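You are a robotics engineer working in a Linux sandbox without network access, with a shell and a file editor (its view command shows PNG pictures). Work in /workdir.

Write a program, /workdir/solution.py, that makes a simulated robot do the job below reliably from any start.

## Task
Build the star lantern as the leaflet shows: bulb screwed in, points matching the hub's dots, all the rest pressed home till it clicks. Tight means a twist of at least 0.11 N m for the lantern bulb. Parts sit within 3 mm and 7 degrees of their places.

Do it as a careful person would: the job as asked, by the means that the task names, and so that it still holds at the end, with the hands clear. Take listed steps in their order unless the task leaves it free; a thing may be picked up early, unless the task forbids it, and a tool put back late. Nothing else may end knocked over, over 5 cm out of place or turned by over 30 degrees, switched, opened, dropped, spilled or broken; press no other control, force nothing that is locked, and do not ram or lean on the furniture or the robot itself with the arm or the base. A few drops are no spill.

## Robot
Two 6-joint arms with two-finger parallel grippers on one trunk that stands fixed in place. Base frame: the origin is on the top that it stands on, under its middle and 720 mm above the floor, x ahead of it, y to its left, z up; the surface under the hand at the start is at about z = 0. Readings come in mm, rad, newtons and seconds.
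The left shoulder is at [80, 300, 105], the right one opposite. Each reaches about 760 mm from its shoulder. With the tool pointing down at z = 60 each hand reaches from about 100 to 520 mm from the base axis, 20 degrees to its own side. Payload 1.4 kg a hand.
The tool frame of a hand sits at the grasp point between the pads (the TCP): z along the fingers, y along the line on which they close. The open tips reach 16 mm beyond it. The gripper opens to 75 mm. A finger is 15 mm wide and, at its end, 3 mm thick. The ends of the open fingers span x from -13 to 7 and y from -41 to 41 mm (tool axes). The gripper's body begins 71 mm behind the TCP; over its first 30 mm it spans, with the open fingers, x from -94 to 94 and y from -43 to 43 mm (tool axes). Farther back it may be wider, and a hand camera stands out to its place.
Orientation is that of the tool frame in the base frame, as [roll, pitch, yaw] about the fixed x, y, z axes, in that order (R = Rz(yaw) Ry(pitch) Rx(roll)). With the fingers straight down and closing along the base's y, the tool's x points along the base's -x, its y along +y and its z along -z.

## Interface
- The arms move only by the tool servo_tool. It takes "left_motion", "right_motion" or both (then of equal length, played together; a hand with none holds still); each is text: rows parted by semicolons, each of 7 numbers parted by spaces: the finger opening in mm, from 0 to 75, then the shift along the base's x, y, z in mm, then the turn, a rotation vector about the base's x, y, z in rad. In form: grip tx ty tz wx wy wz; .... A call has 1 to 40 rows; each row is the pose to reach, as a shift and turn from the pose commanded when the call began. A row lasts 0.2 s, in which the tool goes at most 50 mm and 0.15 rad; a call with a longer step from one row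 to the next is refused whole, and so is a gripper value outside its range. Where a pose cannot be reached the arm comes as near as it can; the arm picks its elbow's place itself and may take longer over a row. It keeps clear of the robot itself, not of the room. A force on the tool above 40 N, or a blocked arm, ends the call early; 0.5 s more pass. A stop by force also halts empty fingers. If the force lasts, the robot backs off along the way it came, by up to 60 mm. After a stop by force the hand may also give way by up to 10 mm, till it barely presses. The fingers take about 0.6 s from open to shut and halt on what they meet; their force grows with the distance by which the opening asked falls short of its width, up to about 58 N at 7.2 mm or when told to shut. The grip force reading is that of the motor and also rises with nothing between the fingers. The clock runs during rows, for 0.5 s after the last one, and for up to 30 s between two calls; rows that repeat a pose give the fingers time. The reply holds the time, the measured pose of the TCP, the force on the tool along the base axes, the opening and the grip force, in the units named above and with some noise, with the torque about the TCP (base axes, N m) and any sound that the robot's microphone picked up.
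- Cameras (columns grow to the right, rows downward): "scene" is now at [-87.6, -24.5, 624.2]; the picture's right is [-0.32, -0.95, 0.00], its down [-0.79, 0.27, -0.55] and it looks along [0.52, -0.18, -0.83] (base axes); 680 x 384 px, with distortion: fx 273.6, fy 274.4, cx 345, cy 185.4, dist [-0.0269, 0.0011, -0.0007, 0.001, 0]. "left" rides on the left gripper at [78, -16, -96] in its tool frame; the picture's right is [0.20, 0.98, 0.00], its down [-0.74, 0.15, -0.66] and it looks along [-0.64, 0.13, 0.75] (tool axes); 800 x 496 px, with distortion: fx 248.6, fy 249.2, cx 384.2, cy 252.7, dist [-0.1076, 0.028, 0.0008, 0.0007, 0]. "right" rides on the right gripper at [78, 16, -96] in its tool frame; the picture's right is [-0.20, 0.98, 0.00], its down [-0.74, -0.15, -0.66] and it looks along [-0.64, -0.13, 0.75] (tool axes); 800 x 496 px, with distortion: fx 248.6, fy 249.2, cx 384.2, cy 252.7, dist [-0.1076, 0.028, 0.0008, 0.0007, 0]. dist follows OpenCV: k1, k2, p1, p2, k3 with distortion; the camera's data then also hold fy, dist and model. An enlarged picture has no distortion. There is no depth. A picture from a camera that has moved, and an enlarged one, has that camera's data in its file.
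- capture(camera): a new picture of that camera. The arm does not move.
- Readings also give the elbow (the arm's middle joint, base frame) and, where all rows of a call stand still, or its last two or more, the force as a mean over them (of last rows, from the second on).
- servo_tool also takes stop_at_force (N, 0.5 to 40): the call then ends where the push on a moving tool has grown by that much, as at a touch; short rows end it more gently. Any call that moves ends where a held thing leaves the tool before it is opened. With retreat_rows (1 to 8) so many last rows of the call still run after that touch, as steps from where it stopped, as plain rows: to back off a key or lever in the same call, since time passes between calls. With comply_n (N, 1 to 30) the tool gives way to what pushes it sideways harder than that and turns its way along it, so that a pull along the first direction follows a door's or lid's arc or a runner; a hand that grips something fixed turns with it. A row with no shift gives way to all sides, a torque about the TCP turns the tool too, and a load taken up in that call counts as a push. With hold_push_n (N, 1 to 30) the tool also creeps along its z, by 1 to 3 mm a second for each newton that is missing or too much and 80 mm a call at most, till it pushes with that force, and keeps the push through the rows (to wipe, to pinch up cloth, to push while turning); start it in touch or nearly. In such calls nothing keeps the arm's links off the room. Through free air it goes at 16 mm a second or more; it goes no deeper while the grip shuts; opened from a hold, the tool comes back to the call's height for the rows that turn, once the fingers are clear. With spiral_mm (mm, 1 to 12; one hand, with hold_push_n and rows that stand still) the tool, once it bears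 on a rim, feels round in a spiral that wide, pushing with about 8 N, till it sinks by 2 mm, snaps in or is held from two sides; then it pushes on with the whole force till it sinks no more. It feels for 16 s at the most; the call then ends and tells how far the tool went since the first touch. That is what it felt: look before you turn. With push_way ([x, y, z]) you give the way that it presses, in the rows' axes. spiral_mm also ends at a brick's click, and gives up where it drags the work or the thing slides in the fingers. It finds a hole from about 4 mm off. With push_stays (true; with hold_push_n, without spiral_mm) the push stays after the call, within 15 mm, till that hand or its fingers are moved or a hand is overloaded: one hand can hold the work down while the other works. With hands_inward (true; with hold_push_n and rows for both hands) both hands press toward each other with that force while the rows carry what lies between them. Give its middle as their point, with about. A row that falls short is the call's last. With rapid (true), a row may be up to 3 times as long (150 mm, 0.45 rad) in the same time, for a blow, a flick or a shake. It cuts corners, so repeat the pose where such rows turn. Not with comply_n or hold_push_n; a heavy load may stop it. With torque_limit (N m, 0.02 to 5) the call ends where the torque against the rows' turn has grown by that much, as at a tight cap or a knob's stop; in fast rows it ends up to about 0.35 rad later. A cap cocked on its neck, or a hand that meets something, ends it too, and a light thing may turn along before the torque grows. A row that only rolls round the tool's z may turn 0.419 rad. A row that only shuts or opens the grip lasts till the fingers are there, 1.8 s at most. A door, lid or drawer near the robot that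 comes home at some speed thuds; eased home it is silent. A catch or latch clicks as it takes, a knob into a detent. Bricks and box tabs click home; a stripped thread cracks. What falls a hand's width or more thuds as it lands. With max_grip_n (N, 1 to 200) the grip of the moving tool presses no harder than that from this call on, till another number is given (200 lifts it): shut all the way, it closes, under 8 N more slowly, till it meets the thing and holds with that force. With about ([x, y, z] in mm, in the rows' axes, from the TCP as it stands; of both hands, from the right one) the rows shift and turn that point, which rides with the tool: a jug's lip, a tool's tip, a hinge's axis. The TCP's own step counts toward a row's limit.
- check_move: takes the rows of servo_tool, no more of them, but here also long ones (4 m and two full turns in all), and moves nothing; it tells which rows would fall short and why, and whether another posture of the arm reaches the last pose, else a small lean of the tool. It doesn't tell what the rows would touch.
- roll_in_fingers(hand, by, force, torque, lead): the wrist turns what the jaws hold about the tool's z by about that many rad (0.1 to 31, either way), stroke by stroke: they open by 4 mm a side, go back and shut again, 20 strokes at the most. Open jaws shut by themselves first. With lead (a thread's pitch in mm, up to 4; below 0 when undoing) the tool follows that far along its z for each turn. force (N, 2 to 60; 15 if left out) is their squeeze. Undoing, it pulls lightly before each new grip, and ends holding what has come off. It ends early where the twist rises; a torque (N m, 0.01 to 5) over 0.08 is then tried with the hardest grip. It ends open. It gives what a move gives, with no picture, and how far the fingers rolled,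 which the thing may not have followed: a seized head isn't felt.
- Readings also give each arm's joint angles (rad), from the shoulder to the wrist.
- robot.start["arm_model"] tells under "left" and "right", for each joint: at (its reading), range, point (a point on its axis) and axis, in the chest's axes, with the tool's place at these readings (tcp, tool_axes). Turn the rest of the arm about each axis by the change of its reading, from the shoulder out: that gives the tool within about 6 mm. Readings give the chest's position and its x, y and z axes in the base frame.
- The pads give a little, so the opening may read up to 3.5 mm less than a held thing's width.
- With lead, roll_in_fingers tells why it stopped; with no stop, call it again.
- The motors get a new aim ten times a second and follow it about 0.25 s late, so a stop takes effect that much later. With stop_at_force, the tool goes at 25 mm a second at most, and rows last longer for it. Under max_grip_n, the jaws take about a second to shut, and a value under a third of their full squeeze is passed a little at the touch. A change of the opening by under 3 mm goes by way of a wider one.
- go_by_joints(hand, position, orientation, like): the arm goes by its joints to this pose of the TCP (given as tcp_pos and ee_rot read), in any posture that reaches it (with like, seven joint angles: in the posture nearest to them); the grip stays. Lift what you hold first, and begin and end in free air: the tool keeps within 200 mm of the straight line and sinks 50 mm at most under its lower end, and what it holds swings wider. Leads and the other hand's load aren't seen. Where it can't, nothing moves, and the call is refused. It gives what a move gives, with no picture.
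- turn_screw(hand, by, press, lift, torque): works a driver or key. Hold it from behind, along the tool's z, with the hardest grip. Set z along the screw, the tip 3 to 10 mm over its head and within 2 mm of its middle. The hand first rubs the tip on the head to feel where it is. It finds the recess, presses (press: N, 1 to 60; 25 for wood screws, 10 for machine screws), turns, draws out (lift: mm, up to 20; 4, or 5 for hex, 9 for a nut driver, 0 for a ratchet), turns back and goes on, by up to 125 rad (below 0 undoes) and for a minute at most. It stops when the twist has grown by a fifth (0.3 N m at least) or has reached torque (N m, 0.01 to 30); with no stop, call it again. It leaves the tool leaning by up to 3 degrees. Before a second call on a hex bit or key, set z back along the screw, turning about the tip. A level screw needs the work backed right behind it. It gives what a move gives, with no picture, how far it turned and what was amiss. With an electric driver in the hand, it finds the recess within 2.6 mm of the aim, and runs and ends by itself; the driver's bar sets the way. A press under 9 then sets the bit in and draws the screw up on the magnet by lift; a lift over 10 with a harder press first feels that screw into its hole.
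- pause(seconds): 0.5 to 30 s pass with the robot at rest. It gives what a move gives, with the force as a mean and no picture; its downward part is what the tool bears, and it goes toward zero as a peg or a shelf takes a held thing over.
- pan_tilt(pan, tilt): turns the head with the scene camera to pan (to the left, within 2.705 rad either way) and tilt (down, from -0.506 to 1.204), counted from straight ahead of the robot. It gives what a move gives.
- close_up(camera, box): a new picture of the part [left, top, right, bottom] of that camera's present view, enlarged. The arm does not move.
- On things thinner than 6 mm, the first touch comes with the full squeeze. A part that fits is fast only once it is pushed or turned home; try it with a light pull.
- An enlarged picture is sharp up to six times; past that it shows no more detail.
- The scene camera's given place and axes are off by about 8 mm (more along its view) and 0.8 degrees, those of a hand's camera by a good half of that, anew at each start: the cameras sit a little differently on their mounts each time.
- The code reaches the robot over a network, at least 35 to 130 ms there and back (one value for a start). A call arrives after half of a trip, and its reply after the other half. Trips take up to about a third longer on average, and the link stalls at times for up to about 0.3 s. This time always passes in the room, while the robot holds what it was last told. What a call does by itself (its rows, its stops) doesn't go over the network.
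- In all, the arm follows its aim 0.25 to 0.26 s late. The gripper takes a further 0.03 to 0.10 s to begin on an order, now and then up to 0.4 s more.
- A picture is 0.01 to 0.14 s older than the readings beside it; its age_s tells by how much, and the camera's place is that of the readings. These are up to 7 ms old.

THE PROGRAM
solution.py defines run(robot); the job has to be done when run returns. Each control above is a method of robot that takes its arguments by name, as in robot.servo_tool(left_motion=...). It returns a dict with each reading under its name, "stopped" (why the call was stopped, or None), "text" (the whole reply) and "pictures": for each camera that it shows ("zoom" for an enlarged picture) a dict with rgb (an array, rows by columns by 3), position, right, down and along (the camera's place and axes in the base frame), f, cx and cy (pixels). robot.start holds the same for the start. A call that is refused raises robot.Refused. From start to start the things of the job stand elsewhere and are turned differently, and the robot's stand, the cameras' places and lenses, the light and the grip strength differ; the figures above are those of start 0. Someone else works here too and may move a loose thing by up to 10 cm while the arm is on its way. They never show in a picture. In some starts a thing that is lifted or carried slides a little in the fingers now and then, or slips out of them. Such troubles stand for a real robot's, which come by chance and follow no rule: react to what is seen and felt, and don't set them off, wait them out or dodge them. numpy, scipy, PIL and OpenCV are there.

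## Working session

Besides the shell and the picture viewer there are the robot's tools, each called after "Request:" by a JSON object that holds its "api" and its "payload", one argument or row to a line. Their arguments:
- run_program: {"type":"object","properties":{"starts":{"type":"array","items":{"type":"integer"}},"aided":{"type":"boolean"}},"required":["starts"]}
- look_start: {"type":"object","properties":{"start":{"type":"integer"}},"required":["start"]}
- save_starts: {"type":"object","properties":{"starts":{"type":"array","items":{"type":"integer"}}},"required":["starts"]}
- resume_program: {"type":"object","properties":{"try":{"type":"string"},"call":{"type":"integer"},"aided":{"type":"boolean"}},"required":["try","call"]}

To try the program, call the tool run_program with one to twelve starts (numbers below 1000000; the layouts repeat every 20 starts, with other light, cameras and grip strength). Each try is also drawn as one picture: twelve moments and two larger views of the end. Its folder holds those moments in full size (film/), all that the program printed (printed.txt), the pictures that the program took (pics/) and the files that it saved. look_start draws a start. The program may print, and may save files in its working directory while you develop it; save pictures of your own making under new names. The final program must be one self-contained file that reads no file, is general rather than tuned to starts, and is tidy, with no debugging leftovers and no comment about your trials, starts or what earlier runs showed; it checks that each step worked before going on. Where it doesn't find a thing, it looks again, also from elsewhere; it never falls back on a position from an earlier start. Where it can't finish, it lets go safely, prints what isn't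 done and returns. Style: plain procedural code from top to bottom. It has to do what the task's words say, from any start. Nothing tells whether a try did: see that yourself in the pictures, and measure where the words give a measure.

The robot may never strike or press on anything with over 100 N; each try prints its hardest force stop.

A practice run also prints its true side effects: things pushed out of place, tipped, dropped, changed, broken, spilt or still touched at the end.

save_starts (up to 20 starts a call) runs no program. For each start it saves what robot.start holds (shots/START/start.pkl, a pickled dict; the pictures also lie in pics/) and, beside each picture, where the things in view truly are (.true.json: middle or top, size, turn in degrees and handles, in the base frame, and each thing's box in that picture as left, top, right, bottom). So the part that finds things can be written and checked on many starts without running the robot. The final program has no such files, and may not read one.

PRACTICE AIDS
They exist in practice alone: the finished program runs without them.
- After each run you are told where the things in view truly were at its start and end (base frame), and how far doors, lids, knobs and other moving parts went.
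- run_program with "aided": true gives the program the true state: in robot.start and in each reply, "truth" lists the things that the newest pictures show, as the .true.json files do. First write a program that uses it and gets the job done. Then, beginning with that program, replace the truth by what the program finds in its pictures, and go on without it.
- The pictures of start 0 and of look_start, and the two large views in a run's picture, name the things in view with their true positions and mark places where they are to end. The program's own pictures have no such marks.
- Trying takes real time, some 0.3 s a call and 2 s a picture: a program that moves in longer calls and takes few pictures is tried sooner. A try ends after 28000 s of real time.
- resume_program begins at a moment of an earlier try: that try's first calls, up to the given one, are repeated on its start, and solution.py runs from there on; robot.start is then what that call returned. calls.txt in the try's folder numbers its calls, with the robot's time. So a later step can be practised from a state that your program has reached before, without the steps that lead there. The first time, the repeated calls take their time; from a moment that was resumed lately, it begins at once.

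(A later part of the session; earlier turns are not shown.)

```bash
cd /workdir/dev; cat f_plan.py
```

```text
from e_find import *
# ---------------------------------------------------------------- grasps

def finger_back(z):
    return np.interp(z, [-71, -58, -40, -12, 16], [-88, -75, -51, -26.5, -5])


def fan(kind, centre, width, depth, floor, pitches, steepest, axes=np.eye(4), leans=(), cost=0.0, slack=8, aside=0.0, axis=None):
    """Grasps that close on one pair of faces, or across a round axis, pitched about the closing line. The tips pass the
    centre by depth. Those pitched by steepest at most may mount the part, and keep above floor. Grasps with the same
    key hold the part alike; the part follows a lean, and the shift aside, as the pads close. They open by slack a side."""
    grasps = []
    for side in (0,) if kind in ROUND else (0, 180):
        for pitch in pitches:
            hold = shift(*centre) @ axes @ spin("z", side) @ spin("y", pitch) @ DOWN @ shift(-1, 0, depth - 16)
            final = abs(pitch) <= steepest
            if final:
                hold = shift(z=max(0.0, floor - apply(hold, [[-5, 0, 16], [7, 0, 16]])[:, 2].min())) @ hold
            x, y, z = apply(inv(hold), MESH[kind]["points"]).T
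            if ((abs(y) - width / 2 > 1.5) & (abs(y) - width / 2 < slack + 6) & (z < 15.7) & (x < 8) & (x > finger_back(z))).any():
                continue
            for turn in range(0, 360, 15) if kind in ROUND else [0]:
                for lean in (0, *leans, *(-lean for lean in leans)):
                    pose = spin("z", turn) @ hold
                    grasps.append(dict(key=(width, round(math.degrees(turn_of(axes).sum())), side, pitch), hold=pose, width=width,
                                       final=final, lean=lean, slack=slack, axis=UP if kind in ROUND else axis,
                                       tool=shift(aside) @ turned(pose, axes[:3, 0] * math.radians(lean), centre),
                                       centre=apply(inv(pose), centre), cost=cost + (lean / 8) ** 2))
    return grasps


def eye_grasps(kind, pitches, cost):
    """Grasps on the square eye with one finger over its stem. Their pitch rolls the part about its length."""
    return [grasp for pitch in pitches
            for grasp in fan(kind, (0, 0, 5), 13.7, 0.7 - abs(pitch) / 28, 0, [pitch], 36, spin("z", 90), cost=cost, slack=5, aside=-2)]


def skirt_grasps():
    """Grasps round the tassel's skirt, which serve to move and to roll it."""
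    return [grasp for roll in range(-165, 181, 15)
            for grasp in fan("tassel", (48, 0, -4.3), 22.4, 3.5, 0, (0, -25, 25, -50, 50), -1, spin("x", roll), axis=np.eye(3)[0])]


def point_grasps(kind):
    """Grasps across the broad end; the steepest ones, which fetch a point from afar, hold it by its front corners."""
    return (fan(kind, (5.5, 0, 10), 54, 4.5, 5.5, (0, -12, 12, -24, 24, -33, 33, -40, 40), 25, leans=(6, 12)) +
            fan(kind, (11.5, 0, 11), 54, 4.5, 0, (-38, -43, -46), -1, leans=(6, 12), cost=2))


GRASPS = {kind: point_grasps(kind) for kind in ("red point", "yellow point", "green point")}
GRASPS["bulb"] = fan("bulb", (0, 0, 21), 18, 5, 14, (0, -15, 15, -30, 30, -50, 50, -90, 90, -70, 70), 50)
GRASPS["battery"] = fan("battery", (0, 0, 22), 12, 4, 16, (0, -15, 15, -30, 30, -50, 50, -90, 90, -70, 70), 50)
GRASPS["ring"] = fan("ring", (0, 0, 13), 71.2, 6, 6, (0, -15, 15, -30, 30), 30)
GRASPS["dome"] = fan("dome", (0, 0, 51.5), 17.4, 4.5, 47, (0, -15, 15, -30, 30), 30)
GRASPS["loop"] = (fan("loop", (0, 0, 6.5), 13.7, 2.5, 3.8, (0, -15, 15, -30, 30), 30, leans=(8,)) +
                  eye_grasps("loop", (0, -15, 15, -30, 30), 12))
GRASPS["tassel"] = (fan("tassel", (0, 0, 6.5), 13.7, 2.5, 3.4, range(-36, 37, 12), 36, leans=(8, 16)) +
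                    eye_grasps("tassel", range(-54, 55, 9), 4) + skirt_grasps())
TOOLS = {kind: np.array([grasp["tool"] for grasp in grasps]) for kind, grasps in GRASPS.items()}

# Pushes with shut fingers, for a point that lies where it can't be gripped: the face (x into it), the length of the push,
# and how the point is likely to move. Those near the tip swing it round its broad end.
PUSHES = [(face, length, shift(*face[:3, 0] * length)) for length in (40, 80)
          for face in (shift(-17.5, 0, 6), shift(73.7, 0, 7) @ spin("z", 180), *(shift(33, -20 * s, 7) @ spin("z", 110 * s) for s in (-1, 1)))]
PUSHES += [(shift(58, -11 * s, 7) @ spin("z", 122 * s), 45, shift(8, 3 * s) @ spin("z", 40 * s) @ shift(-8)) for s in (-1, 1)]
PUSHERS = np.array([shift(-14) @ spin("z", yaw) @ spin("y", pitch) @ spin("x", lean) @ DOWN @ shift(-1, 0, -16)
                    for yaw in range(0, 360, 30) for pitch in (0, -20, 20, -33, 33, -42, 42) for lean in (0, -15, 15, -30, 30)])

# ---------------------------------------------------------------- room to move

CELL, CORNER, TALL = 2.0, np.array([-400.0, -1000.0]), 2000.0
FOLDED = np.array([0.0, -0.25, 1.75, 1.35, math.pi / 2, 0.0])
GIRTH = np.array([[58 * math.cos(a), 58 * math.sin(a), 0] for a in np.arange(8) * math.pi / 4] + [[0, 0, -58]])
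LANTERN = join(*(moved(MESH[kind], seat) for kind, seat in STEPS))


@functools.lru_cache(maxsize=None)
def gripper_points(hand, width, opening, margin):
    """Points on the gripper, grown by a margin, and in the space that its fingers sweep between two openings."""
    def span(a, b, step):
        return np.linspace(a, b, 2 + int((b - a) / step))

    points = []
    for z in (16, 11, 5, -3, -12, -22, -33, -45, -58):
        more = margin + 0.04 * (16 - z)
        thick = np.interp(z, [-58, -40, -12, 16], [27, 16.9, 6.3, 2.2])
        points += [(x, s * y, z) for x in span(finger_back(z) - more, 7 + more, 9) for s in (-1, 1)
                   for y in span(width / 2 + 1, opening / 2 + thick + more, 9)]
    more = margin + 1
    side = max(43, opening / 2 + 27) + more
    points += [(x, y, z) for x in span(-94 - more, 10 + more, 15) for y in span(-side, side, 15) for z in (-71 + more, -105)]
    points += [(x, y, -57 + more) for x in span(-96 - more, -76, 10) for y in span(-side, side, 10)]
    points += [(x, 16 * MIRROR[hand] + y, z) for x, z in ((35, -90), (62, -100), (78, -93), (94 + more, -82 + more), (112 + more, -100), (80, -135))
               for y in (-25 - more, 0, 25 + more)]
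    points += [(-44 + 45 * math.cos(a), 45 * math.sin(a), z) for a in np.arange(8) * math.pi / 4 for z in (-130, -200)]
    return np.array(points)


def arm_points(hand, q):
    """Points round the elbow, the forearm and the wrist."""
    bends = np.array([q[1], q[1] + q[2] - ELBOW_BEND, q[1] + q[2] + q[3]])
    links = np.array([UPPER_ARM, FOREARM, WRIST_LINK])
    elbow, forearm_end, wrist = np.c_[20 + np.cumsum(links * np.sin(bends)), np.zeros(3), np.cumsum(links * np.cos(bends))]
    chain = np.array([elbow, (elbow + forearm_end) / 2, forearm_end, wrist])
    return apply(shift(*shoulder(hand)) @ spin("z", math.degrees(q[0])), (chain[:, None] + GIRTH).reshape(-1, 3))


def height_map(job, hand, but=None, more=()):
    """The height of whatever a hand has to keep above, cell by cell."""
    H = hub_pose(job["cal"])
    patches = []
    for mesh, U in placed_meshes(job, but) + [(BOARD, H), *more]:
        corners = apply(U, mesh["points"])[mesh["quads"]]
        patches += zip(corners[:, :, 2].max(1), corners)

    def block(x0, x1, y0, y1, top, T=H):
        patches.append((top, apply(T, [[x0, y0, 0], [x1, y0, 0], [x1, y1, 0], [x0, y1, 0]])))

    def column(T, r, top):
        patches.append((top, apply(T, [[r * math.cos(a), r * math.sin(a), 0] for a in np.arange(12) * math.pi / 6])))

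    for k in range(20):
        block(LEAFLET[0] + 4.8 * k, FAR_WALL, *LEAFLET[1:], 13.3 * (k + 1))
    for inset, top in ((0, 25), (25, 50), (50, 75)):
        block(SHIRT[0] + inset, FAR_WALL, SHIRT[1] + inset / 2, SHIRT[2] - inset / 2, top)
    block(FAR_WALL, 1500, -1500, 1500, TALL)
    block(-1500, 1500, -1500, -SIDE_WALL, TALL)
    block(-1500, 1500, SIDE_WALL + 100, 1500, TALL)
    column(shift(5), 66, 40)
    column(shift(-5), 50, TALL)
    for arm in HANDS:
        at = shift(*shoulder(arm))
        block(-36, 36, -101, 101, 6, at)
        column(at, 45, 150)
        if arm != hand and "parking" in job[arm]:
            block(-110, 300, -85, 85, TALL, at @ spin("z", math.degrees(job[arm]["parking"][0])))
    heights = np.zeros((1000, 700), np.float32)
    for top, corners in sorted(patches, key=lambda patch: patch[0]):
        cv2.fillConvexPoly(heights, np.round((corners[:, :2] - CORNER) / CELL * 8).astype(np.int32), float(top), shift=3)
    return heights


def clearance(heights, points):
    column, row = np.clip(np.round((points[:, :2] - CORNER) / CELL).astype(int), 0, [699, 999]).T
    return float((points[:, 2] - heights[row, column]).min())


def off_upper_arm(hand, q, points):
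    """The least distance of points from the arm's own upper link."""
    out = np.array([math.cos(q[0]), math.sin(q[0]), 0])
    along = out * math.sin(q[1]) + [0, 0, math.cos(q[1])]
    relative = points - shoulder(hand) - 20 * out
    return float(np.linalg.norm(relative - np.clip(relative @ along, 0, UPPER_ARM)[:, None] * along, axis=1).min())


def reach_costs(job, hand, poses, widths):
    """How awkward it is for an arm to bring its fingers to each pose, round things of these widths (without end where
    it can't), and the poses, raised a little where the tips would touch the ground."""
    lean = np.degrees(np.arccos(np.clip(-poses[:, 2, 2], -1, 1)))
    tips = np.stack([poses[:, :3] @ [x, 0, 16, 1] + s * (widths[:, None] / 2 + 5) * poses[:, :3, 1] for x in (-5, 7) for s in (-1, 1)])
    lift = np.maximum(0.0, 1.5 - (tips[..., 2] - ground_at(job, tips)).min(0))
    poses = poses.copy()
    poses[:, 2, 3] += lift
    room = np.minimum(*(joint_room(true_joints(hand, shift(z=z) @ poses, job["cal"])) + z / 1000 for z in (0, 30)))
    costs = 4 * np.maximum(0.0, 1 - room / 0.3) + 4 * np.maximum(0.0, 1 - room / 0.12) + 0.5 * lift ** 2 + lean / 30 + (lean / 30) ** 2
    off_base = np.linalg.norm(poses[:, :3] @ [-30, 0, -63, 1] - shoulder(hand) + 42 * np.array([1, 0, 1]), axis=1) - 177
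    costs += 10 * np.maximum(0.0, 1 - off_base / 25) ** 2
    for arm, U in job["failures"]:
        costs += 5 * (arm == hand) * (np.linalg.norm((U - poses)[:, :3] * [40, 40, 40, 1], axis=(1, 2)) < 25)
    return np.where((lean < 75) & (lift < 4) & (room > 0.05) & (off_base > -8), costs, np.inf), poses


def room_cost(job, hand, T, grasp, heights):
    """What it costs that the gripper is hemmed in at T, and how wide it may open there."""
    q = true_joints(hand, T, job["cal"])
    if clearance(heights, arm_points(hand, q)) > 0:
        for cost, slack, margin in ((0, 8, 5), (1.5, 5, 2.5), (4, 3, 1)):
            opening = min(75.0, grasp["width"] + 2 * min(slack, grasp["slack"]))
            points = apply(T, gripper_points(hand, grasp["width"], opening, margin))
            if clearance(heights, points) > 0 and off_upper_arm(hand, q, points) > 36:
                return cost, opening
    return math.inf, None


def best_grasps(job, kind, pose, maps, mounting=False):
    """For each hand and way to hold the part at this pose: the cheapest grasp."""
    table = {}
    grasps = GRASPS[kind]
    own = np.array([math.inf if mounting and (grasp["lean"] or not grasp["final"]) else grasp["cost"] for grasp in grasps])
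    for hand in HANDS:
        costs, goals = reach_costs(job, hand, pose @ TOOLS[kind], np.array([grasp["width"] for grasp in grasps]))
        costs += own
        for i in np.argsort(costs)[:np.isfinite(costs).sum()]:
            key = hand, grasps[i]["key"]
            best = table[key]["cost"] if key in table else math.inf
            if costs[i] < best:
                more, opening = room_cost(job, hand, goals[i], grasps[i], maps[hand])
                if costs[i] + more < best:
                    table[key] = dict(grasps[i], hand=hand, cost=costs[i] + more, goal=goals[i], opening=opening, part=pose)
    return table


def resting_places(job, part):
    """Poses on free, flat spots beside the lantern where a part may be put down to be taken anew."""
    kind = part["kind"]
    heights = np.minimum(*(height_map(job, hand, part, [(LANTERN, hub_pose(job["cal"]))]) for hand in HANDS))
    free = []
    reach = int((min(RADIUS[kind], 45) + 18) / CELL)
    for x in range(170, 540, 20):
        for y in range(-500, 501, 20):
            column, row = ((np.array([x, y]) - CORNER) / CELL).astype(int)
            patch = heights[row - reach:row + reach, column - reach:column + reach]
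            if np.ptp(patch) < 1 and patch.max() < 10 and math.dist((x, abs(y)), shoulder("left")[:2]) > 180:
                free.append((x, y, float(patch.max())))
    spots = []
    for wish in ((300, 0), (200, 0), (400, 0), (300, -130), (300, 130), (380, -300), (380, 300), (480, -150), (480, 150), (330, -480)):
        left = [spot for spot in free if all(math.dist(spot, other) > 50 for other in spots)]
        spots += [min(left, key=lambda spot: math.dist(spot[:2], wish))] if left else []
    attitudes = [] if kind == "bulb" else [np.eye(4)]
    if kind in ("bulb", "battery") and part["pose"][2, 2] < 0.5:
        attitudes.append(spin("y", 90))
    if kind == "tassel":
        roll = math.degrees(math.atan2(part["pose"][2, 1], part["pose"][2, 2]))
        attitudes = [spin("y", -5) @ spin("x", math.copysign(step, roll)) for step in (0, 14, 63, 125) if step < abs(roll) + 10]
    poses = [shift(*spot) @ spin("z", yaw) @ resting(kind, attitude) for spot in spots for attitude in attitudes
             for yaw in ([0] if kind in ROUND and attitude[2, 2] > 0.5 else range(0, 360, 30))]
    return [pose for pose in poses if norm((pose - part["pose"])[:3, 3]) > 30 or norm(turn_of(pose @ inv(part["pose"]))) > 0.45]


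def plan(job, part, seat, aside=False):
    """The next grasp on a loose part, and where to take the part: to its seat or, if no one grasp serves for both or it
    is only to be put aside, to a resting place on the way. None if there is no way."""
    kind = part["kind"]
    maps = {hand: height_map(job, hand, part) for hand in HANDS}
    picks = best_grasps(job, kind, settled(job, part), maps)
    direct = {key: (put["cost"], put, True) for key, put in best_grasps(job, kind, hub_pose(job["cal"]) @ seat, maps, True).items()}
    by_rest = {}

    def cheapest(table, *onwards):
        return min(((table[key]["cost"] + onward[key][0], key, onward[key]) for onward in onwards for key in table if key in onward),
                   default=(math.inf, None, None), key=lambda way: way[0])

    if picks and (aside or cheapest(picks, direct)[0] > 8):
        tables = [best_grasps(job, kind, pose, maps) for pose in resting_places(job, part)]
        for table in tables * 3:
            rest = min(cheapest(table, direct, by_rest)[0], 100 if aside else math.inf) + 5
            for key, put in table.items():
                if not put["lean"] and put["cost"] + rest < by_rest.get(key, [math.inf])[0]:
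                    by_rest[key] = put["cost"] + rest, put, False
    cost, key, onward = cheapest(picks, by_rest, {} if aside else direct)
    return key and dict(cost=cost, part=part, pick=picks[key], put=onward[1], mounts=onward[2])


def plan_push(job, part):
    """The push after which a point is easiest to grip: the hand, the tool's first pose in the point's frame and its way.
    None if no push is worth it."""
    kind, pose = part["kind"], settled(job, part)
    maps = {hand: height_map(job, hand, part) for hand in HANDS}
    shut = dict(width=0, slack=0)

    def grip_cost(pose):
        return min((grasp["cost"] for grasp in best_grasps(job, kind, pose, maps).values()), default=math.inf)

    def highest_under(pose):
        points = apply(pose, MESH[kind]["points"] * [1.1, 1.1, 1]) * [1, 1, 0]
        return min(-clearance(heights, points) for heights in maps.values())

    least, best = grip_cost(pose) - 8, None
    for face, length, motion in PUSHES if least > 5 else ():
        way = unit((pose @ face)[:3, 0] * [1, 1, 0]) * (length + 14)
        stages = [pose @ frame(motion[:3, 3] * k, turn_of(motion) * k) for k in (0.25, 0.5, 0.75, 1)]
        if max(map(highest_under, stages)) > min(highest_under(pose), BOARD_TOP) + 2:
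            continue
        then = grip_cost(settled(job, dict(part, pose=stages[-1]))) + length / 40
        for hand in HANDS if then < least else ():
            tools = [shift(*way * k) @ pose @ face @ PUSHERS for k in (0, 0.33, 0.67, 1)]
            costs = np.max([reach_costs(job, hand, poses, np.zeros(len(PUSHERS)))[0] for poses in tools], 0)
            costs += then + 4 * (1 - np.abs(PUSHERS[:, 0, 1]))
            rooms = [height_map(job, hand)] + [maps[hand]] * 3
            for i in np.argsort(costs)[:(costs < least).sum()]:
                cost = costs[i] + max(room_cost(job, hand, poses[i], shut, heights)[0] for poses, heights in zip(tools, rooms))
                if cost < least:
                    least, best = cost, (hand, face @ PUSHERS[i], way)
    dbg_note("PUSH", kind, round(least, 1), best and (best[0], best[1][:3, 3].round(), best[1][2, :3].round(2), best[2].round()))
    return best


def in_the_way(job, part, kind, seat):
    """Whether a loose part lies so near a seat that it would hinder the work there or be shut in."""
    footprint = np.ones((500, 500), np.uint8)
    for corners in apply(seat, MESH[kind]["points"])[MESH[kind]["quads"]]:
        cv2.fillConvexPoly(footprint, np.round(corners[:, :2] + 250).astype(np.int32), 0)
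    points = apply(inv(hub_pose(job["cal"])) @ part["pose"], MESH[part["kind"]]["points"])
    column, row = np.clip(np.round(points[:, :2] + 250).astype(int), 0, 499).T
    return cv2.distanceTransform(footprint, cv2.DIST_L2, 3)[row, column].min() < 10


def raised(job, hand, T, height):
    """T lifted by as much of the height as the arm can reach."""
    for lift in np.linspace(height, 0, 8):
        if joint_room(true_joints(hand, shift(z=lift) @ T, job["cal"])) > 0.03:
            break
    return shift(z=lift) @ T


def route(job, hand, goal, heights, load=np.zeros((0, 3))):
    """Joint angles along a free way to the goal (joint angles): straight, or higher up, or by the folded posture."""
    cal, start = job["cal"], joints(job, hand)
    opening = 5.0 * math.ceil(max(gap(job, hand), job[hand]["grip"]) / 5)

    def above(q, height):
        T = true_tool(hand, q, cal)
        top = raised(job, hand, T, max(0.0, height - T[2, 3]))[2, 3] - T[2, 3]
        return [q] + [true_joints(hand, shift(z=z) @ T, cal) for z in np.linspace(0, top, 5)[1:] if top > 1]

    def off_trunk(q):
        return np.r_[MIRROR[hand] * min(MIRROR[hand] * q[0], 0.8), q[1:]]

    def worst(path, margin):
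        points = np.vstack([gripper_points(hand, opening, opening, margin), load])
        fine = np.vstack([np.linspace(a, b, 2 + int(np.abs(b - a).max() / 0.05)) for a, b in zip(path, path[1:])])
        return min(clearance(heights, np.vstack([apply(true_tool(hand, q, cal), points), arm_points(hand, q)])) for q in fine)

    for margin, least in ((10, -1), (1, min(0.0, worst([start, start], 1)) - 1)):
        ways = []
        for height, detour in ((0, 0), (90, 0), (115, 0), (145, 0), (115, 1), (145, 1), (115, 2), (145, 2), (180, 0), (180, 2)):
            up, down = above(start, height), above(goal, height)[::-1]
            a, b = off_trunk(up[-1]), off_trunk(down[0])
            between = [[], [a, b], [a, np.r_[a[0], FOLDED[1:5], a[5]], np.r_[b[0], FOLDED[1:5], b[5]], b]][detour]
            ways.append((worst([up[-1], *between, down[0]], margin) + 0.1 * detour, up[1:] + between + down))
            if ways[-1][0] > 12:
                break
        room, path = max(ways, key=lambda way: way[0])
        if room > least:
            return path
    return None


def choose_parking(job, hand):
    """The folded posture, swung as far outward as the room allows."""
    heights = height_map(job, hand)
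    for swing in np.arange(1.2, -0.5, -0.1):
        q = FOLDED + [-MIRROR[hand] * swing, 0, 0, 0, 0, 0]
        if clearance(heights, apply(tool_at(hand, q), gripper_points(hand, 75, 75, 40))) > 0:
            break
    return q
```

```bash
cd /workdir/dev; cat g_skills.py
```

```text
from f_plan import *
# ---------------------------------------------------------------- going places

def held_part(job, hand):
    return next((part for part in job["parts"] if part["state"] == "held" and part["hand"] == hand), None)


def miss(job, hand, T):
    """How far the fingertips are from where T wants them, a turn counting as it would at 40 mm."""
    now = tool(job, hand)
    return norm(apply(now, [0, 0, 12]) - apply(T, [0, 0, 12])) + 40 * norm(turn_of(T @ inv(now)))


def move_to(job, hand, T, grip=None, tolerance=2.0, tries=1, mm=25.0):
    """Goes straight to T, and makes up for what is missing so many times."""
    path = line_to(job, hand, T)
    if path is None or not glide(job, hand, path, grip, mm):
        return False
    for _ in range(tries):
        if not tolerance < miss(job, hand, T) < 12 or not glide(job, hand, path[-1:]):
            break
    dbg_note("moved, off by", (tool(job, hand)[:3, 3] - T[:3, 3]).round(1), np.degrees(turn_of(tool(job, hand) @ inv(T))).round(1))
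    return miss(job, hand, T) < 8


def rise(job, hand, height, grip=None):
    path = line_to(job, hand, raised(job, hand, tool(job, hand), height))
    return path is not None and glide(job, hand, path, grip, 20.0)


def way_out(T):
    """Upward, as far as that lies along the pads of a tool at T."""
    return unit(UP - T[2, 1] * T[:3, 1])


def draw_back(job, hand, height=45):
    """Takes the open fingers off a part."""
    T = tool(job, hand)
    path = line_to(job, hand, shift(*14 * way_out(T)) @ T) if abs(T[2, 1]) > 0.15 else None
    if path is not None:
        glide(job, hand, path, mm=10.0, ease=False)
    rise(job, hand, height - (tool(job, hand) - T)[2, 3])


def travel(job, hand, goal, grip=None):
    """Takes the hand, with what it holds, by a free way to the goal (joint angles)."""
    part = held_part(job, hand)
    load = apply(part["pose"], MESH[part["kind"]]["points"]) if part else np.zeros((0, 3))
    path = None if goal is None or joint_room(goal) < 0 else route(job, hand, goal, height_map(job, hand), load)
    if path is None or not glide(job, hand, path, grip):
        dbg_note("no way", hand, goal, path is None)
        return False
    if np.abs(joints(job, hand) - goal).max() > 0.025:
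        dbg_note("late", (joints(job, hand) - goal).round(3))
        glide(job, hand, [goal])
    return np.abs(joints(job, hand) - goal).max() < 0.06


def park(job, hand):
    goal = job[hand]["parking"]
    return np.abs(joints(job, hand) - goal).max() < 0.08 or travel(job, hand, goal)


def call_on(job, hand):
    """Gets the other hand out of this one's way."""
    return park(job, HANDS[hand == "left"])


# ---------------------------------------------------------------- calibrating and searching

def star_mesh(job):
    return join(HUB, *(moved(MESH[part["kind"]], part["pose"]) for part in job["parts"] if part["state"] == "mounted"))


def find_hub(job):
    balance(job, scene_view(job, (350, -30, 0), 420))
    for place in ((330, -130), (330, 130), (330, -330), (330, 330), (200, 0), (480, 0)):
        for pose in find_in(job, scene_view(job, (*place, 0), 640), "hub"):
            view = look(job, "scene", pose[:3, 3], 80)
            fits = [fit_resting(job, view, "hub", pose @ spin("z", 72 * k), ()) for k in range(5)]
            pose, _, known = max(fits, key=lambda fit: fit[1])
            job["cal"][HUB_PLACE] = *pose[:2, 3], math.radians(yaw_of(pose))
            job["hub_found"] = True
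            pose, _, known = refit(view, HUB, pose, 15, 1)
            learn_from_hub(job, view, inv(view["pose"]) @ pose, known)
            return True
    return False


def sight_fingers(job, hand):
    """Learns how the hand's camera sits, from where it sees the fingers."""
    mesh, half = finger_mesh(gap(job, hand)), gap(job, hand) / 2
    view = look(job, hand, apply(tool(job, hand), [[x, y, z] for x, z in ((0, 16), (7, -30)) for y in (-half, half)]), 18)
    to_camera = inv(view["pose"]) @ tool(job, hand)
    guesses = [frame(np.array(offset)) @ to_camera for offset in [(0, 0, 0)] + [(x, y, 0) for x in (-4, 4) for y in (-4, 4)]]
    stiff = spread(8, 0.8)
    seen, quality, known = max((fit_pose(view, mesh, T, stiff, (30, 16, 8, 4), prior=to_camera) for T in guesses), key=lambda fit: fit[1])
    dbg_fit(view, mesh, seen, (), quality)
    if quality > 0.3:
        learn(job, view, lambda cal: inv(camera_pose(view, cal)) @ true_tool(hand, view["joints"], cal), seen, known, False)
    dbg_note("fingers", hand, "%.2f" % quality, job["cal"][SEAT[hand]][:3].round(1), np.degrees(job["cal"][SEAT[hand]][3:]).round(2))
    return quality > 0.3


def sight_hub(job, hand):
    """Learns the arm's errors from where its camera sees the hub."""
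    H = hub_pose(job["cal"])
    view = look(job, hand, H[:3, 3], 95)
    covers = robot_cover(job, view) if view else []
    for _, pose in match(view, "hub", [H], 50, covers, level=False) if view else ():
        pose, quality, known = refit(view, HUB, pose, 10, 4, covers, (24, 14, 7, 4))
        dbg_note("hub", hand, "%.2f" % quality, (pose[:3, 3] - H[:3, 3]).round(1), np.degrees(turn_of(pose @ inv(H))).round(1))
        if quality > 0.45:
            learn_from_hub(job, view, inv(view["pose"]) @ pose, known)
            return True
    return False


def viewpoint(job, hand, place, bearing, lean, back):
    """Joint angles from which the hand's camera sees a place from behind the fingers. bearing counts from the way in
    which the place lies from the shoulder; the hand stays back by so much, or by more if it can't reach."""
    heights = height_map(job, hand)
    way = place[:2] - shoulder(hand)[:2]
    heading = math.degrees(math.atan2(way[1], way[0]))
    for short in range(0, 300, 20):
        T = (shift(place[0], place[1], 115) @ spin("z", heading) @ shift(-short) @ spin("y", -lean) @ spin("z", bearing) @
             shift(-back) @ DOWN)
        q = true_joints(hand, T, job["cal"])
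        points = apply(T, gripper_points(hand, 75, 75, 25))
        if joint_room(q) > 0.08 and clearance(heights, points) > 15 and off_upper_arm(hand, q, points) > 40:
            return q
    return None


def calibrate(job, hand):
    call_on(job, hand)
    sights = 0
    for k, (bearing, lean, back) in enumerate(((0, 20, 40), (60, 10, 20), (-60, 10, 20), (0, 0, 150), (-25, 30, 0), (25, 5, 80))):
        if sights < 4 and travel(job, hand, viewpoint(job, hand, hub_pose(job["cal"])[:3, 3], bearing, lean, back), 70):
            if not sights:
                balance(job, look(job, hand, hub_pose(job["cal"])[:3, 3], 95))
            if k < 2 or not job[hand]["seen"]:
                job[hand]["seen"] |= sight_fingers(job, hand)
            sights += sight_hub(job, hand)
    return sights >= 2 and job[hand]["seen"]


def all_found(job, kinds):
    return not any(missing(job, kind) > 0 for kind in kinds)


def look_round(job, kinds, places):
    for x, y in places:
        if not all_found(job, kinds):
            take_stock(job, scene_view(job, apply(hub_pose(job["cal"]), [x, y, 0]), 620))


def search(job, kinds):
    """Looks over the table, with the head and then with each hand on two arcs round its shoulder, till no part of these
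    kinds is missing."""
    for hand in HANDS:
        park(job, hand)
    look_round(job, kinds, ((90, -170), (90, 230), (-170, -170), (-170, 230), (0, -430), (0, 470), (-250, -450), (280, 330)))
    arcs = [(390, inward) for inward in (-85, -60, -35, -10, 15, 40)] + [(190, inward) for inward in (60, 20, -20, -60, -100)]
    for bearing in (0, 50, -50):
        for hand in HANDS[::-1]:
            for radius, inward in arcs:
                place = apply(shift(*shoulder(hand)) @ spin("z", MIRROR[hand] * inward), [radius, 0, 0])
                if not all_found(job, kinds) and call_on(job, hand) and travel(job, hand, viewpoint(job, hand, place, bearing, 0, 0), 75):
                    take_stock(job, look(job, hand, apply(tool(job, hand), [-10, 0, 105]), 190))
    return all_found(job, kinds)


# ---------------------------------------------------------------- taking a part and putting it down

SQUEEZE = 30


def forget(job, part):
    job["parts"] = [other for other in job["parts"] if other is not part]
    return False


def sight_loose(job, hand, part):
    """Finds a loose part anew with a hand's camera. One that is not near its place any more is forgotten."""
    kind, old = part["kind"], part["pose"]
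    place = middle_of(kind, old)
    view = look(job, hand, place, RADIUS[kind] + 22)
    sure, pose = recognise(job, view, kind, place, 20, part) if view else (0, None)
    if sure < 0.43:
        view = look(job, hand, place, RADIUS[kind] + 130)
        pose = next(find_in(job, view, kind, part), None) if view else None
    if pose is None:
        job["mirages"].append((kind, place))
        return forget(job, part)
    part["pose"] = unspun(kind, old, pose)
    for other in doubles(job, kind, middle_of(kind, pose), part):
        if other["state"] == "loose":
            forget(job, other)
    return True


def take(job, part, grasp):
    """Grips a loose part and lifts it. Gives False if it isn't in the hand; what was seen of it is then noted."""
    hand, kind = grasp["hand"], part["kind"]
    above = raised(job, hand, shift(*(way_out(grasp["goal"]) - UP) * 20) @ grasp["goal"], 55)
    there = call_on(job, hand) and travel(job, hand, true_joints(hand, above, job["cal"]), grasp["opening"])
    if not (there and sight_loose(job, hand, part)):
        job["failures"].append((hand, grasp["goal"]))
        return False
    (cost,), (goal,) = reach_costs(job, hand, np.array([settled(job, part) @ grasp["tool"]]), np.array([grasp["width"]]))
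    more, opening = room_cost(job, hand, goal, grasp, height_map(job, hand, part)) if cost < math.inf else (0, None)
    change = norm(turn_of(goal @ inv(grasp["goal"])))
    dbg_note("seen from above", kind, (goal - grasp["goal"])[:3, 3].round(1), np.degrees(turn_of(goal @ inv(grasp["goal"]))).round(1), cost, more)
    if cost + more > grasp["cost"] + 5 or change > 0.35 or norm((goal - grasp["goal"])[:3, 3]) > 25:
        job["failures"].append((hand, grasp["goal"]))
        return False
    hold = inv(settled(job, part)) @ goal
    out = way_out(goal)
    top = ((apply(settled(job, part), MESH[kind]["points"]) - apply(goal, [0, 0, 16])) @ out).max()
    for k, height in enumerate((np.clip(top + 4, 12, 24), 0, 0, 0)):
        if not move_to(job, hand, shift(*height * out) @ part["pose"] @ hold, opening, tries=2):
            break
        view = look(job, hand, middle_of(kind, part["pose"]), RADIUS[kind] + 8)
        fits = [fit_resting(job, view, kind, shift(*step * view["pose"][:3, 1]) @ part["pose"], robot_cover(job, view), (20, 10, 5), 3.0)
                for step in (0, -2.5, 2.5) if view]
        pose, quality, _ = max(fits, key=lambda fit: fit[1] + 0.03 * (fit is fits[0]), default=(None, 0, 0))
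        if quality < (0.5 if kind == "battery" else 0.3):
            break
        part["pose"] = unspun(kind, part["pose"], pose)
        off = apply(inv(tool(job, hand)) @ shift(*height * out) @ part["pose"] @ hold, grasp["centre"]) - grasp["centre"]
        dbg_note("approach", round(height), "quality %.2f" % quality, "off", off.round(1))
        if height == 0 and (np.abs(off) < np.array([1.8, 2.4, 1.1]) + 0.6 * k).all():
            return grip(job, hand, part, grasp)
    job["failures"].append((hand, grasp["goal"]))
    draw_back(job, hand)
    return False


def push(job, part):
    """Pushes a point to where it can be gripped better, and tells whether that was tried."""
    way = plan_push(job, part)
    if way is None:
        return False
    hand, pusher, way = way
    start = settled(job, part) @ pusher
    job["failures"].append((hand, start))
    there = call_on(job, hand) and travel(job, hand, true_joints(hand, raised(job, hand, start, 55), job["cal"]), 40)
    if there and sight_loose(job, hand, part) and norm((settled(job, part) @ pusher - start)[:3, 3]) < 12:
        start = settled(job, part) @ pusher
        set_grip(job, hand, 0, max_grip_n=12)
        if move_to(job, hand, shift(z=22) @ start) and move_to(job, hand, start, mm=10.0):
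            move_to(job, hand, shift(*way) @ start, tries=0, mm=4.0)
            move_to(job, hand, shift(*way - 8 * unit(way)) @ start, tries=0)
            part["pose"] = shift(*way * 0.6) @ part["pose"]
        rise(job, hand, 70)
        set_grip(job, hand, 60)
        sight_loose(job, hand, part)
    return True


def grip(job, hand, part, grasp):
    kind, origin = part["kind"], tool(job, hand)
    seen = inv(origin) @ part["pose"]
    opening = job[hand]["grip"]
    set_grip(job, hand, 0, max_grip_n=SQUEEZE)
    dbg_note("gripped", kind, gap(job, hand), job["reading"][hand + "_grasp_force"])
    if not -3.5 < gap(job, hand) - grasp["width"] < 1.8:
        set_grip(job, hand, opening)
        job["failures"].append((hand, grasp["goal"]))
        draw_back(job, hand)
        return False
    centre = apply(grasp["hold"], grasp["centre"])
    at = apply(seen, centre)
    if grasp["axis"] is None:
        turn = turn_between(seen[:3, :3] @ grasp["hold"][:3, 1], [0, 1, 0])
    else:
        axis = seen[:3, :3] @ grasp["axis"]
        turn = turn_between(axis, axis * [1, 0, 1])
    part.update(state="held", hand=hand, pose=shift(y=-at[1]) @ turned(seen, turn, at), centre=centre, width=gap(job, hand),
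                origin=origin, opening=opening)
    rise(job, hand, 45)
    return check_hold(job, part, first=True)


def still_held(job, part):
    """Whether the fingers still have the part; if not, they open and it is forgotten."""
    if gap(job, part["hand"]) > part["width"] - 3.5:
        return True
    dbg_note("LOST", part["kind"], gap(job, part["hand"]))
    set_grip(job, part["hand"], part["opening"])
    return forget(job, part)


def centred(view, T, part, pose, share):
    """A held part's pose, moved along the line of sight by a share of the way to where it is midway between the pads."""
    at = apply(pose, part["centre"])
    ray = unit(at - view["pose"][:3, 3])
    way = np.clip(-apply(inv(T), at)[1] / (ray @ T[:3, 1]), -7, 7)
    return shift(*ray * way * share * (0.3 if part["kind"] == "tassel" else 1)) @ pose


def sight_held(job, view, part, covers=(), first=False):
    """Finds how the part sits in the fingers. After the first time it is taken to stay so, unless it has plainly slid
    down between the pads or swung about them."""
    kind, T = part["kind"], tool(job, part["hand"])
    mesh = EDGES[kind]
    pose = old = T @ part["pose"]
    at = apply(old, part["centre"])
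    covers = robot_cover(job, view) + list(covers)
    ray = unit(at - view["pose"][:3, 3])
    if first:
        for share in (0.8, 0.5):
            pose, quality, _ = refit(view, mesh, pose, (1.5, 0.6, 1.2), (1.2, 4, 1.2), covers, (20, 10, 5), T, part["centre"], old)
            pose = centred(view, T, part, pose, share)
    else:
        quality = refit(view, mesh, old, 0.15, 0.2, covers, (4,), T, part["centre"])[1]
    if first or quality < 0.8 * part["quality"]:
        axes = turned(T, turn_between(T[:3, 2], -way_out(T)), at)
        guesses = [turned(old, T[:3, 1] * a, at) for a in np.radians([0, -8, 8, -16, 16, -28, 28])]
        kept, least = pose, quality + (0.03 if first else 0.1)
        nudged = [shift(*step * view["pose"][:3, 1]) @ turned(old, T[:3, 1] * a, at) for step, a in ((0, 0), (-2, 0), (2, 0), (1.5, 0.1), (-1.5, -0.1))]
        for guess in nudged + [guess for _, guess in match(view, kind, guesses, 15, covers, level=False)[:4]]:
            prior = shift(*(at - apply(guess, part["centre"]))) @ guess
            slid, better, _ = refit(view, mesh, guess, (1, 0.5, 4), (1.2, 6, 1.2), covers, (24, 12, 6, 4), axes, part["centre"], prior)
            plain = np.linalg.norm(np.cross(apply(slid, mesh["points"]) - apply(kept, mesh["points"]), ray), axis=1).max() > 1.3
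            if plain and better > least:
                pose, quality, least = centred(view, T, part, slid, 0.6), better, better
    change = inv(T) @ pose @ inv(part["pose"])
    dbg_note("held", kind, "%.2f" % quality, (apply(change, apply(inv(T), at)) - apply(inv(T), at)).round(1), np.degrees(turn_of(change)).round(1))
    part.update(pose=inv(T) @ unspun(kind, old, pose), quality=quality if first else part["quality"])


def check_hold(job, part, first=False):
    if not still_held(job, part):
        return False
    sight_held(job, look(job, part["hand"], apply(pose_of(job, part), MESH[part["kind"]]["points"]), 10), part, first=first)
    return True


def carry(job, part, T, height):
    """Takes the held part to where the tool is so high above T."""
    hand = part["hand"]
    arrived = travel(job, hand, true_joints(hand, raised(job, hand, T, height), job["cal"]))
    if not arrived and still_held(job, part):
        arrived = travel(job, hand, true_joints(hand, raised(job, hand, T, height), job["cal"]))
    return still_held(job, part) and arrived


def relax(job, hand):
    """Stops pushing."""
    bear_on(job, hand, [(tool(job, hand), 0 * UP, 3)], UP)


def let_go(job, part, opening):
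    hand = part["hand"]
    relax(job, hand)
    part.update(state="loose", pose=pose_of(job, part))
    set_grip(job, hand, opening)
    draw_back(job, hand)


def set_down(job, part, T, opening):
    """Lowers the held part from above the tool's pose T till it bears on the ground, and lets go."""
    hand = part["hand"]
    move_to(job, hand, shift(z=5) @ T)
    bear_on(job, hand, [(T, 0 * UP, 3), (shift(z=-2) @ T, -1.2 * UP, 5)], apply(part["pose"], part["centre"]))
    let_go(job, part, opening)
    sight_loose(job, hand, part)


def put_down(job, part, put, goal):
    """Sets the held part down so that it rests at the goal."""
    if carry(job, part, goal @ inv(part["pose"]), 40) and check_hold(job, part):
        T = goal @ inv(part["pose"])
        set_down(job, part, T if joint_room(true_joints(part["hand"], T, job["cal"])) > 0.02 else put["goal"], put["opening"])


def put_back(job, part):
    """Sets the held part down where it was taken; failing that, right under the hand."""
    if carry(job, part, part["origin"], 40):
        set_down(job, part, part["origin"], part["opening"])
    elif any(other is part for other in job["parts"]):
        points = apply(pose_of(job, part), MESH[part["kind"]]["points"])
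        set_down(job, part, shift(z=-max(0.0, clearance(height_map(job, part["hand"]), points))) @ tool(job, part["hand"]), part["opening"])
```

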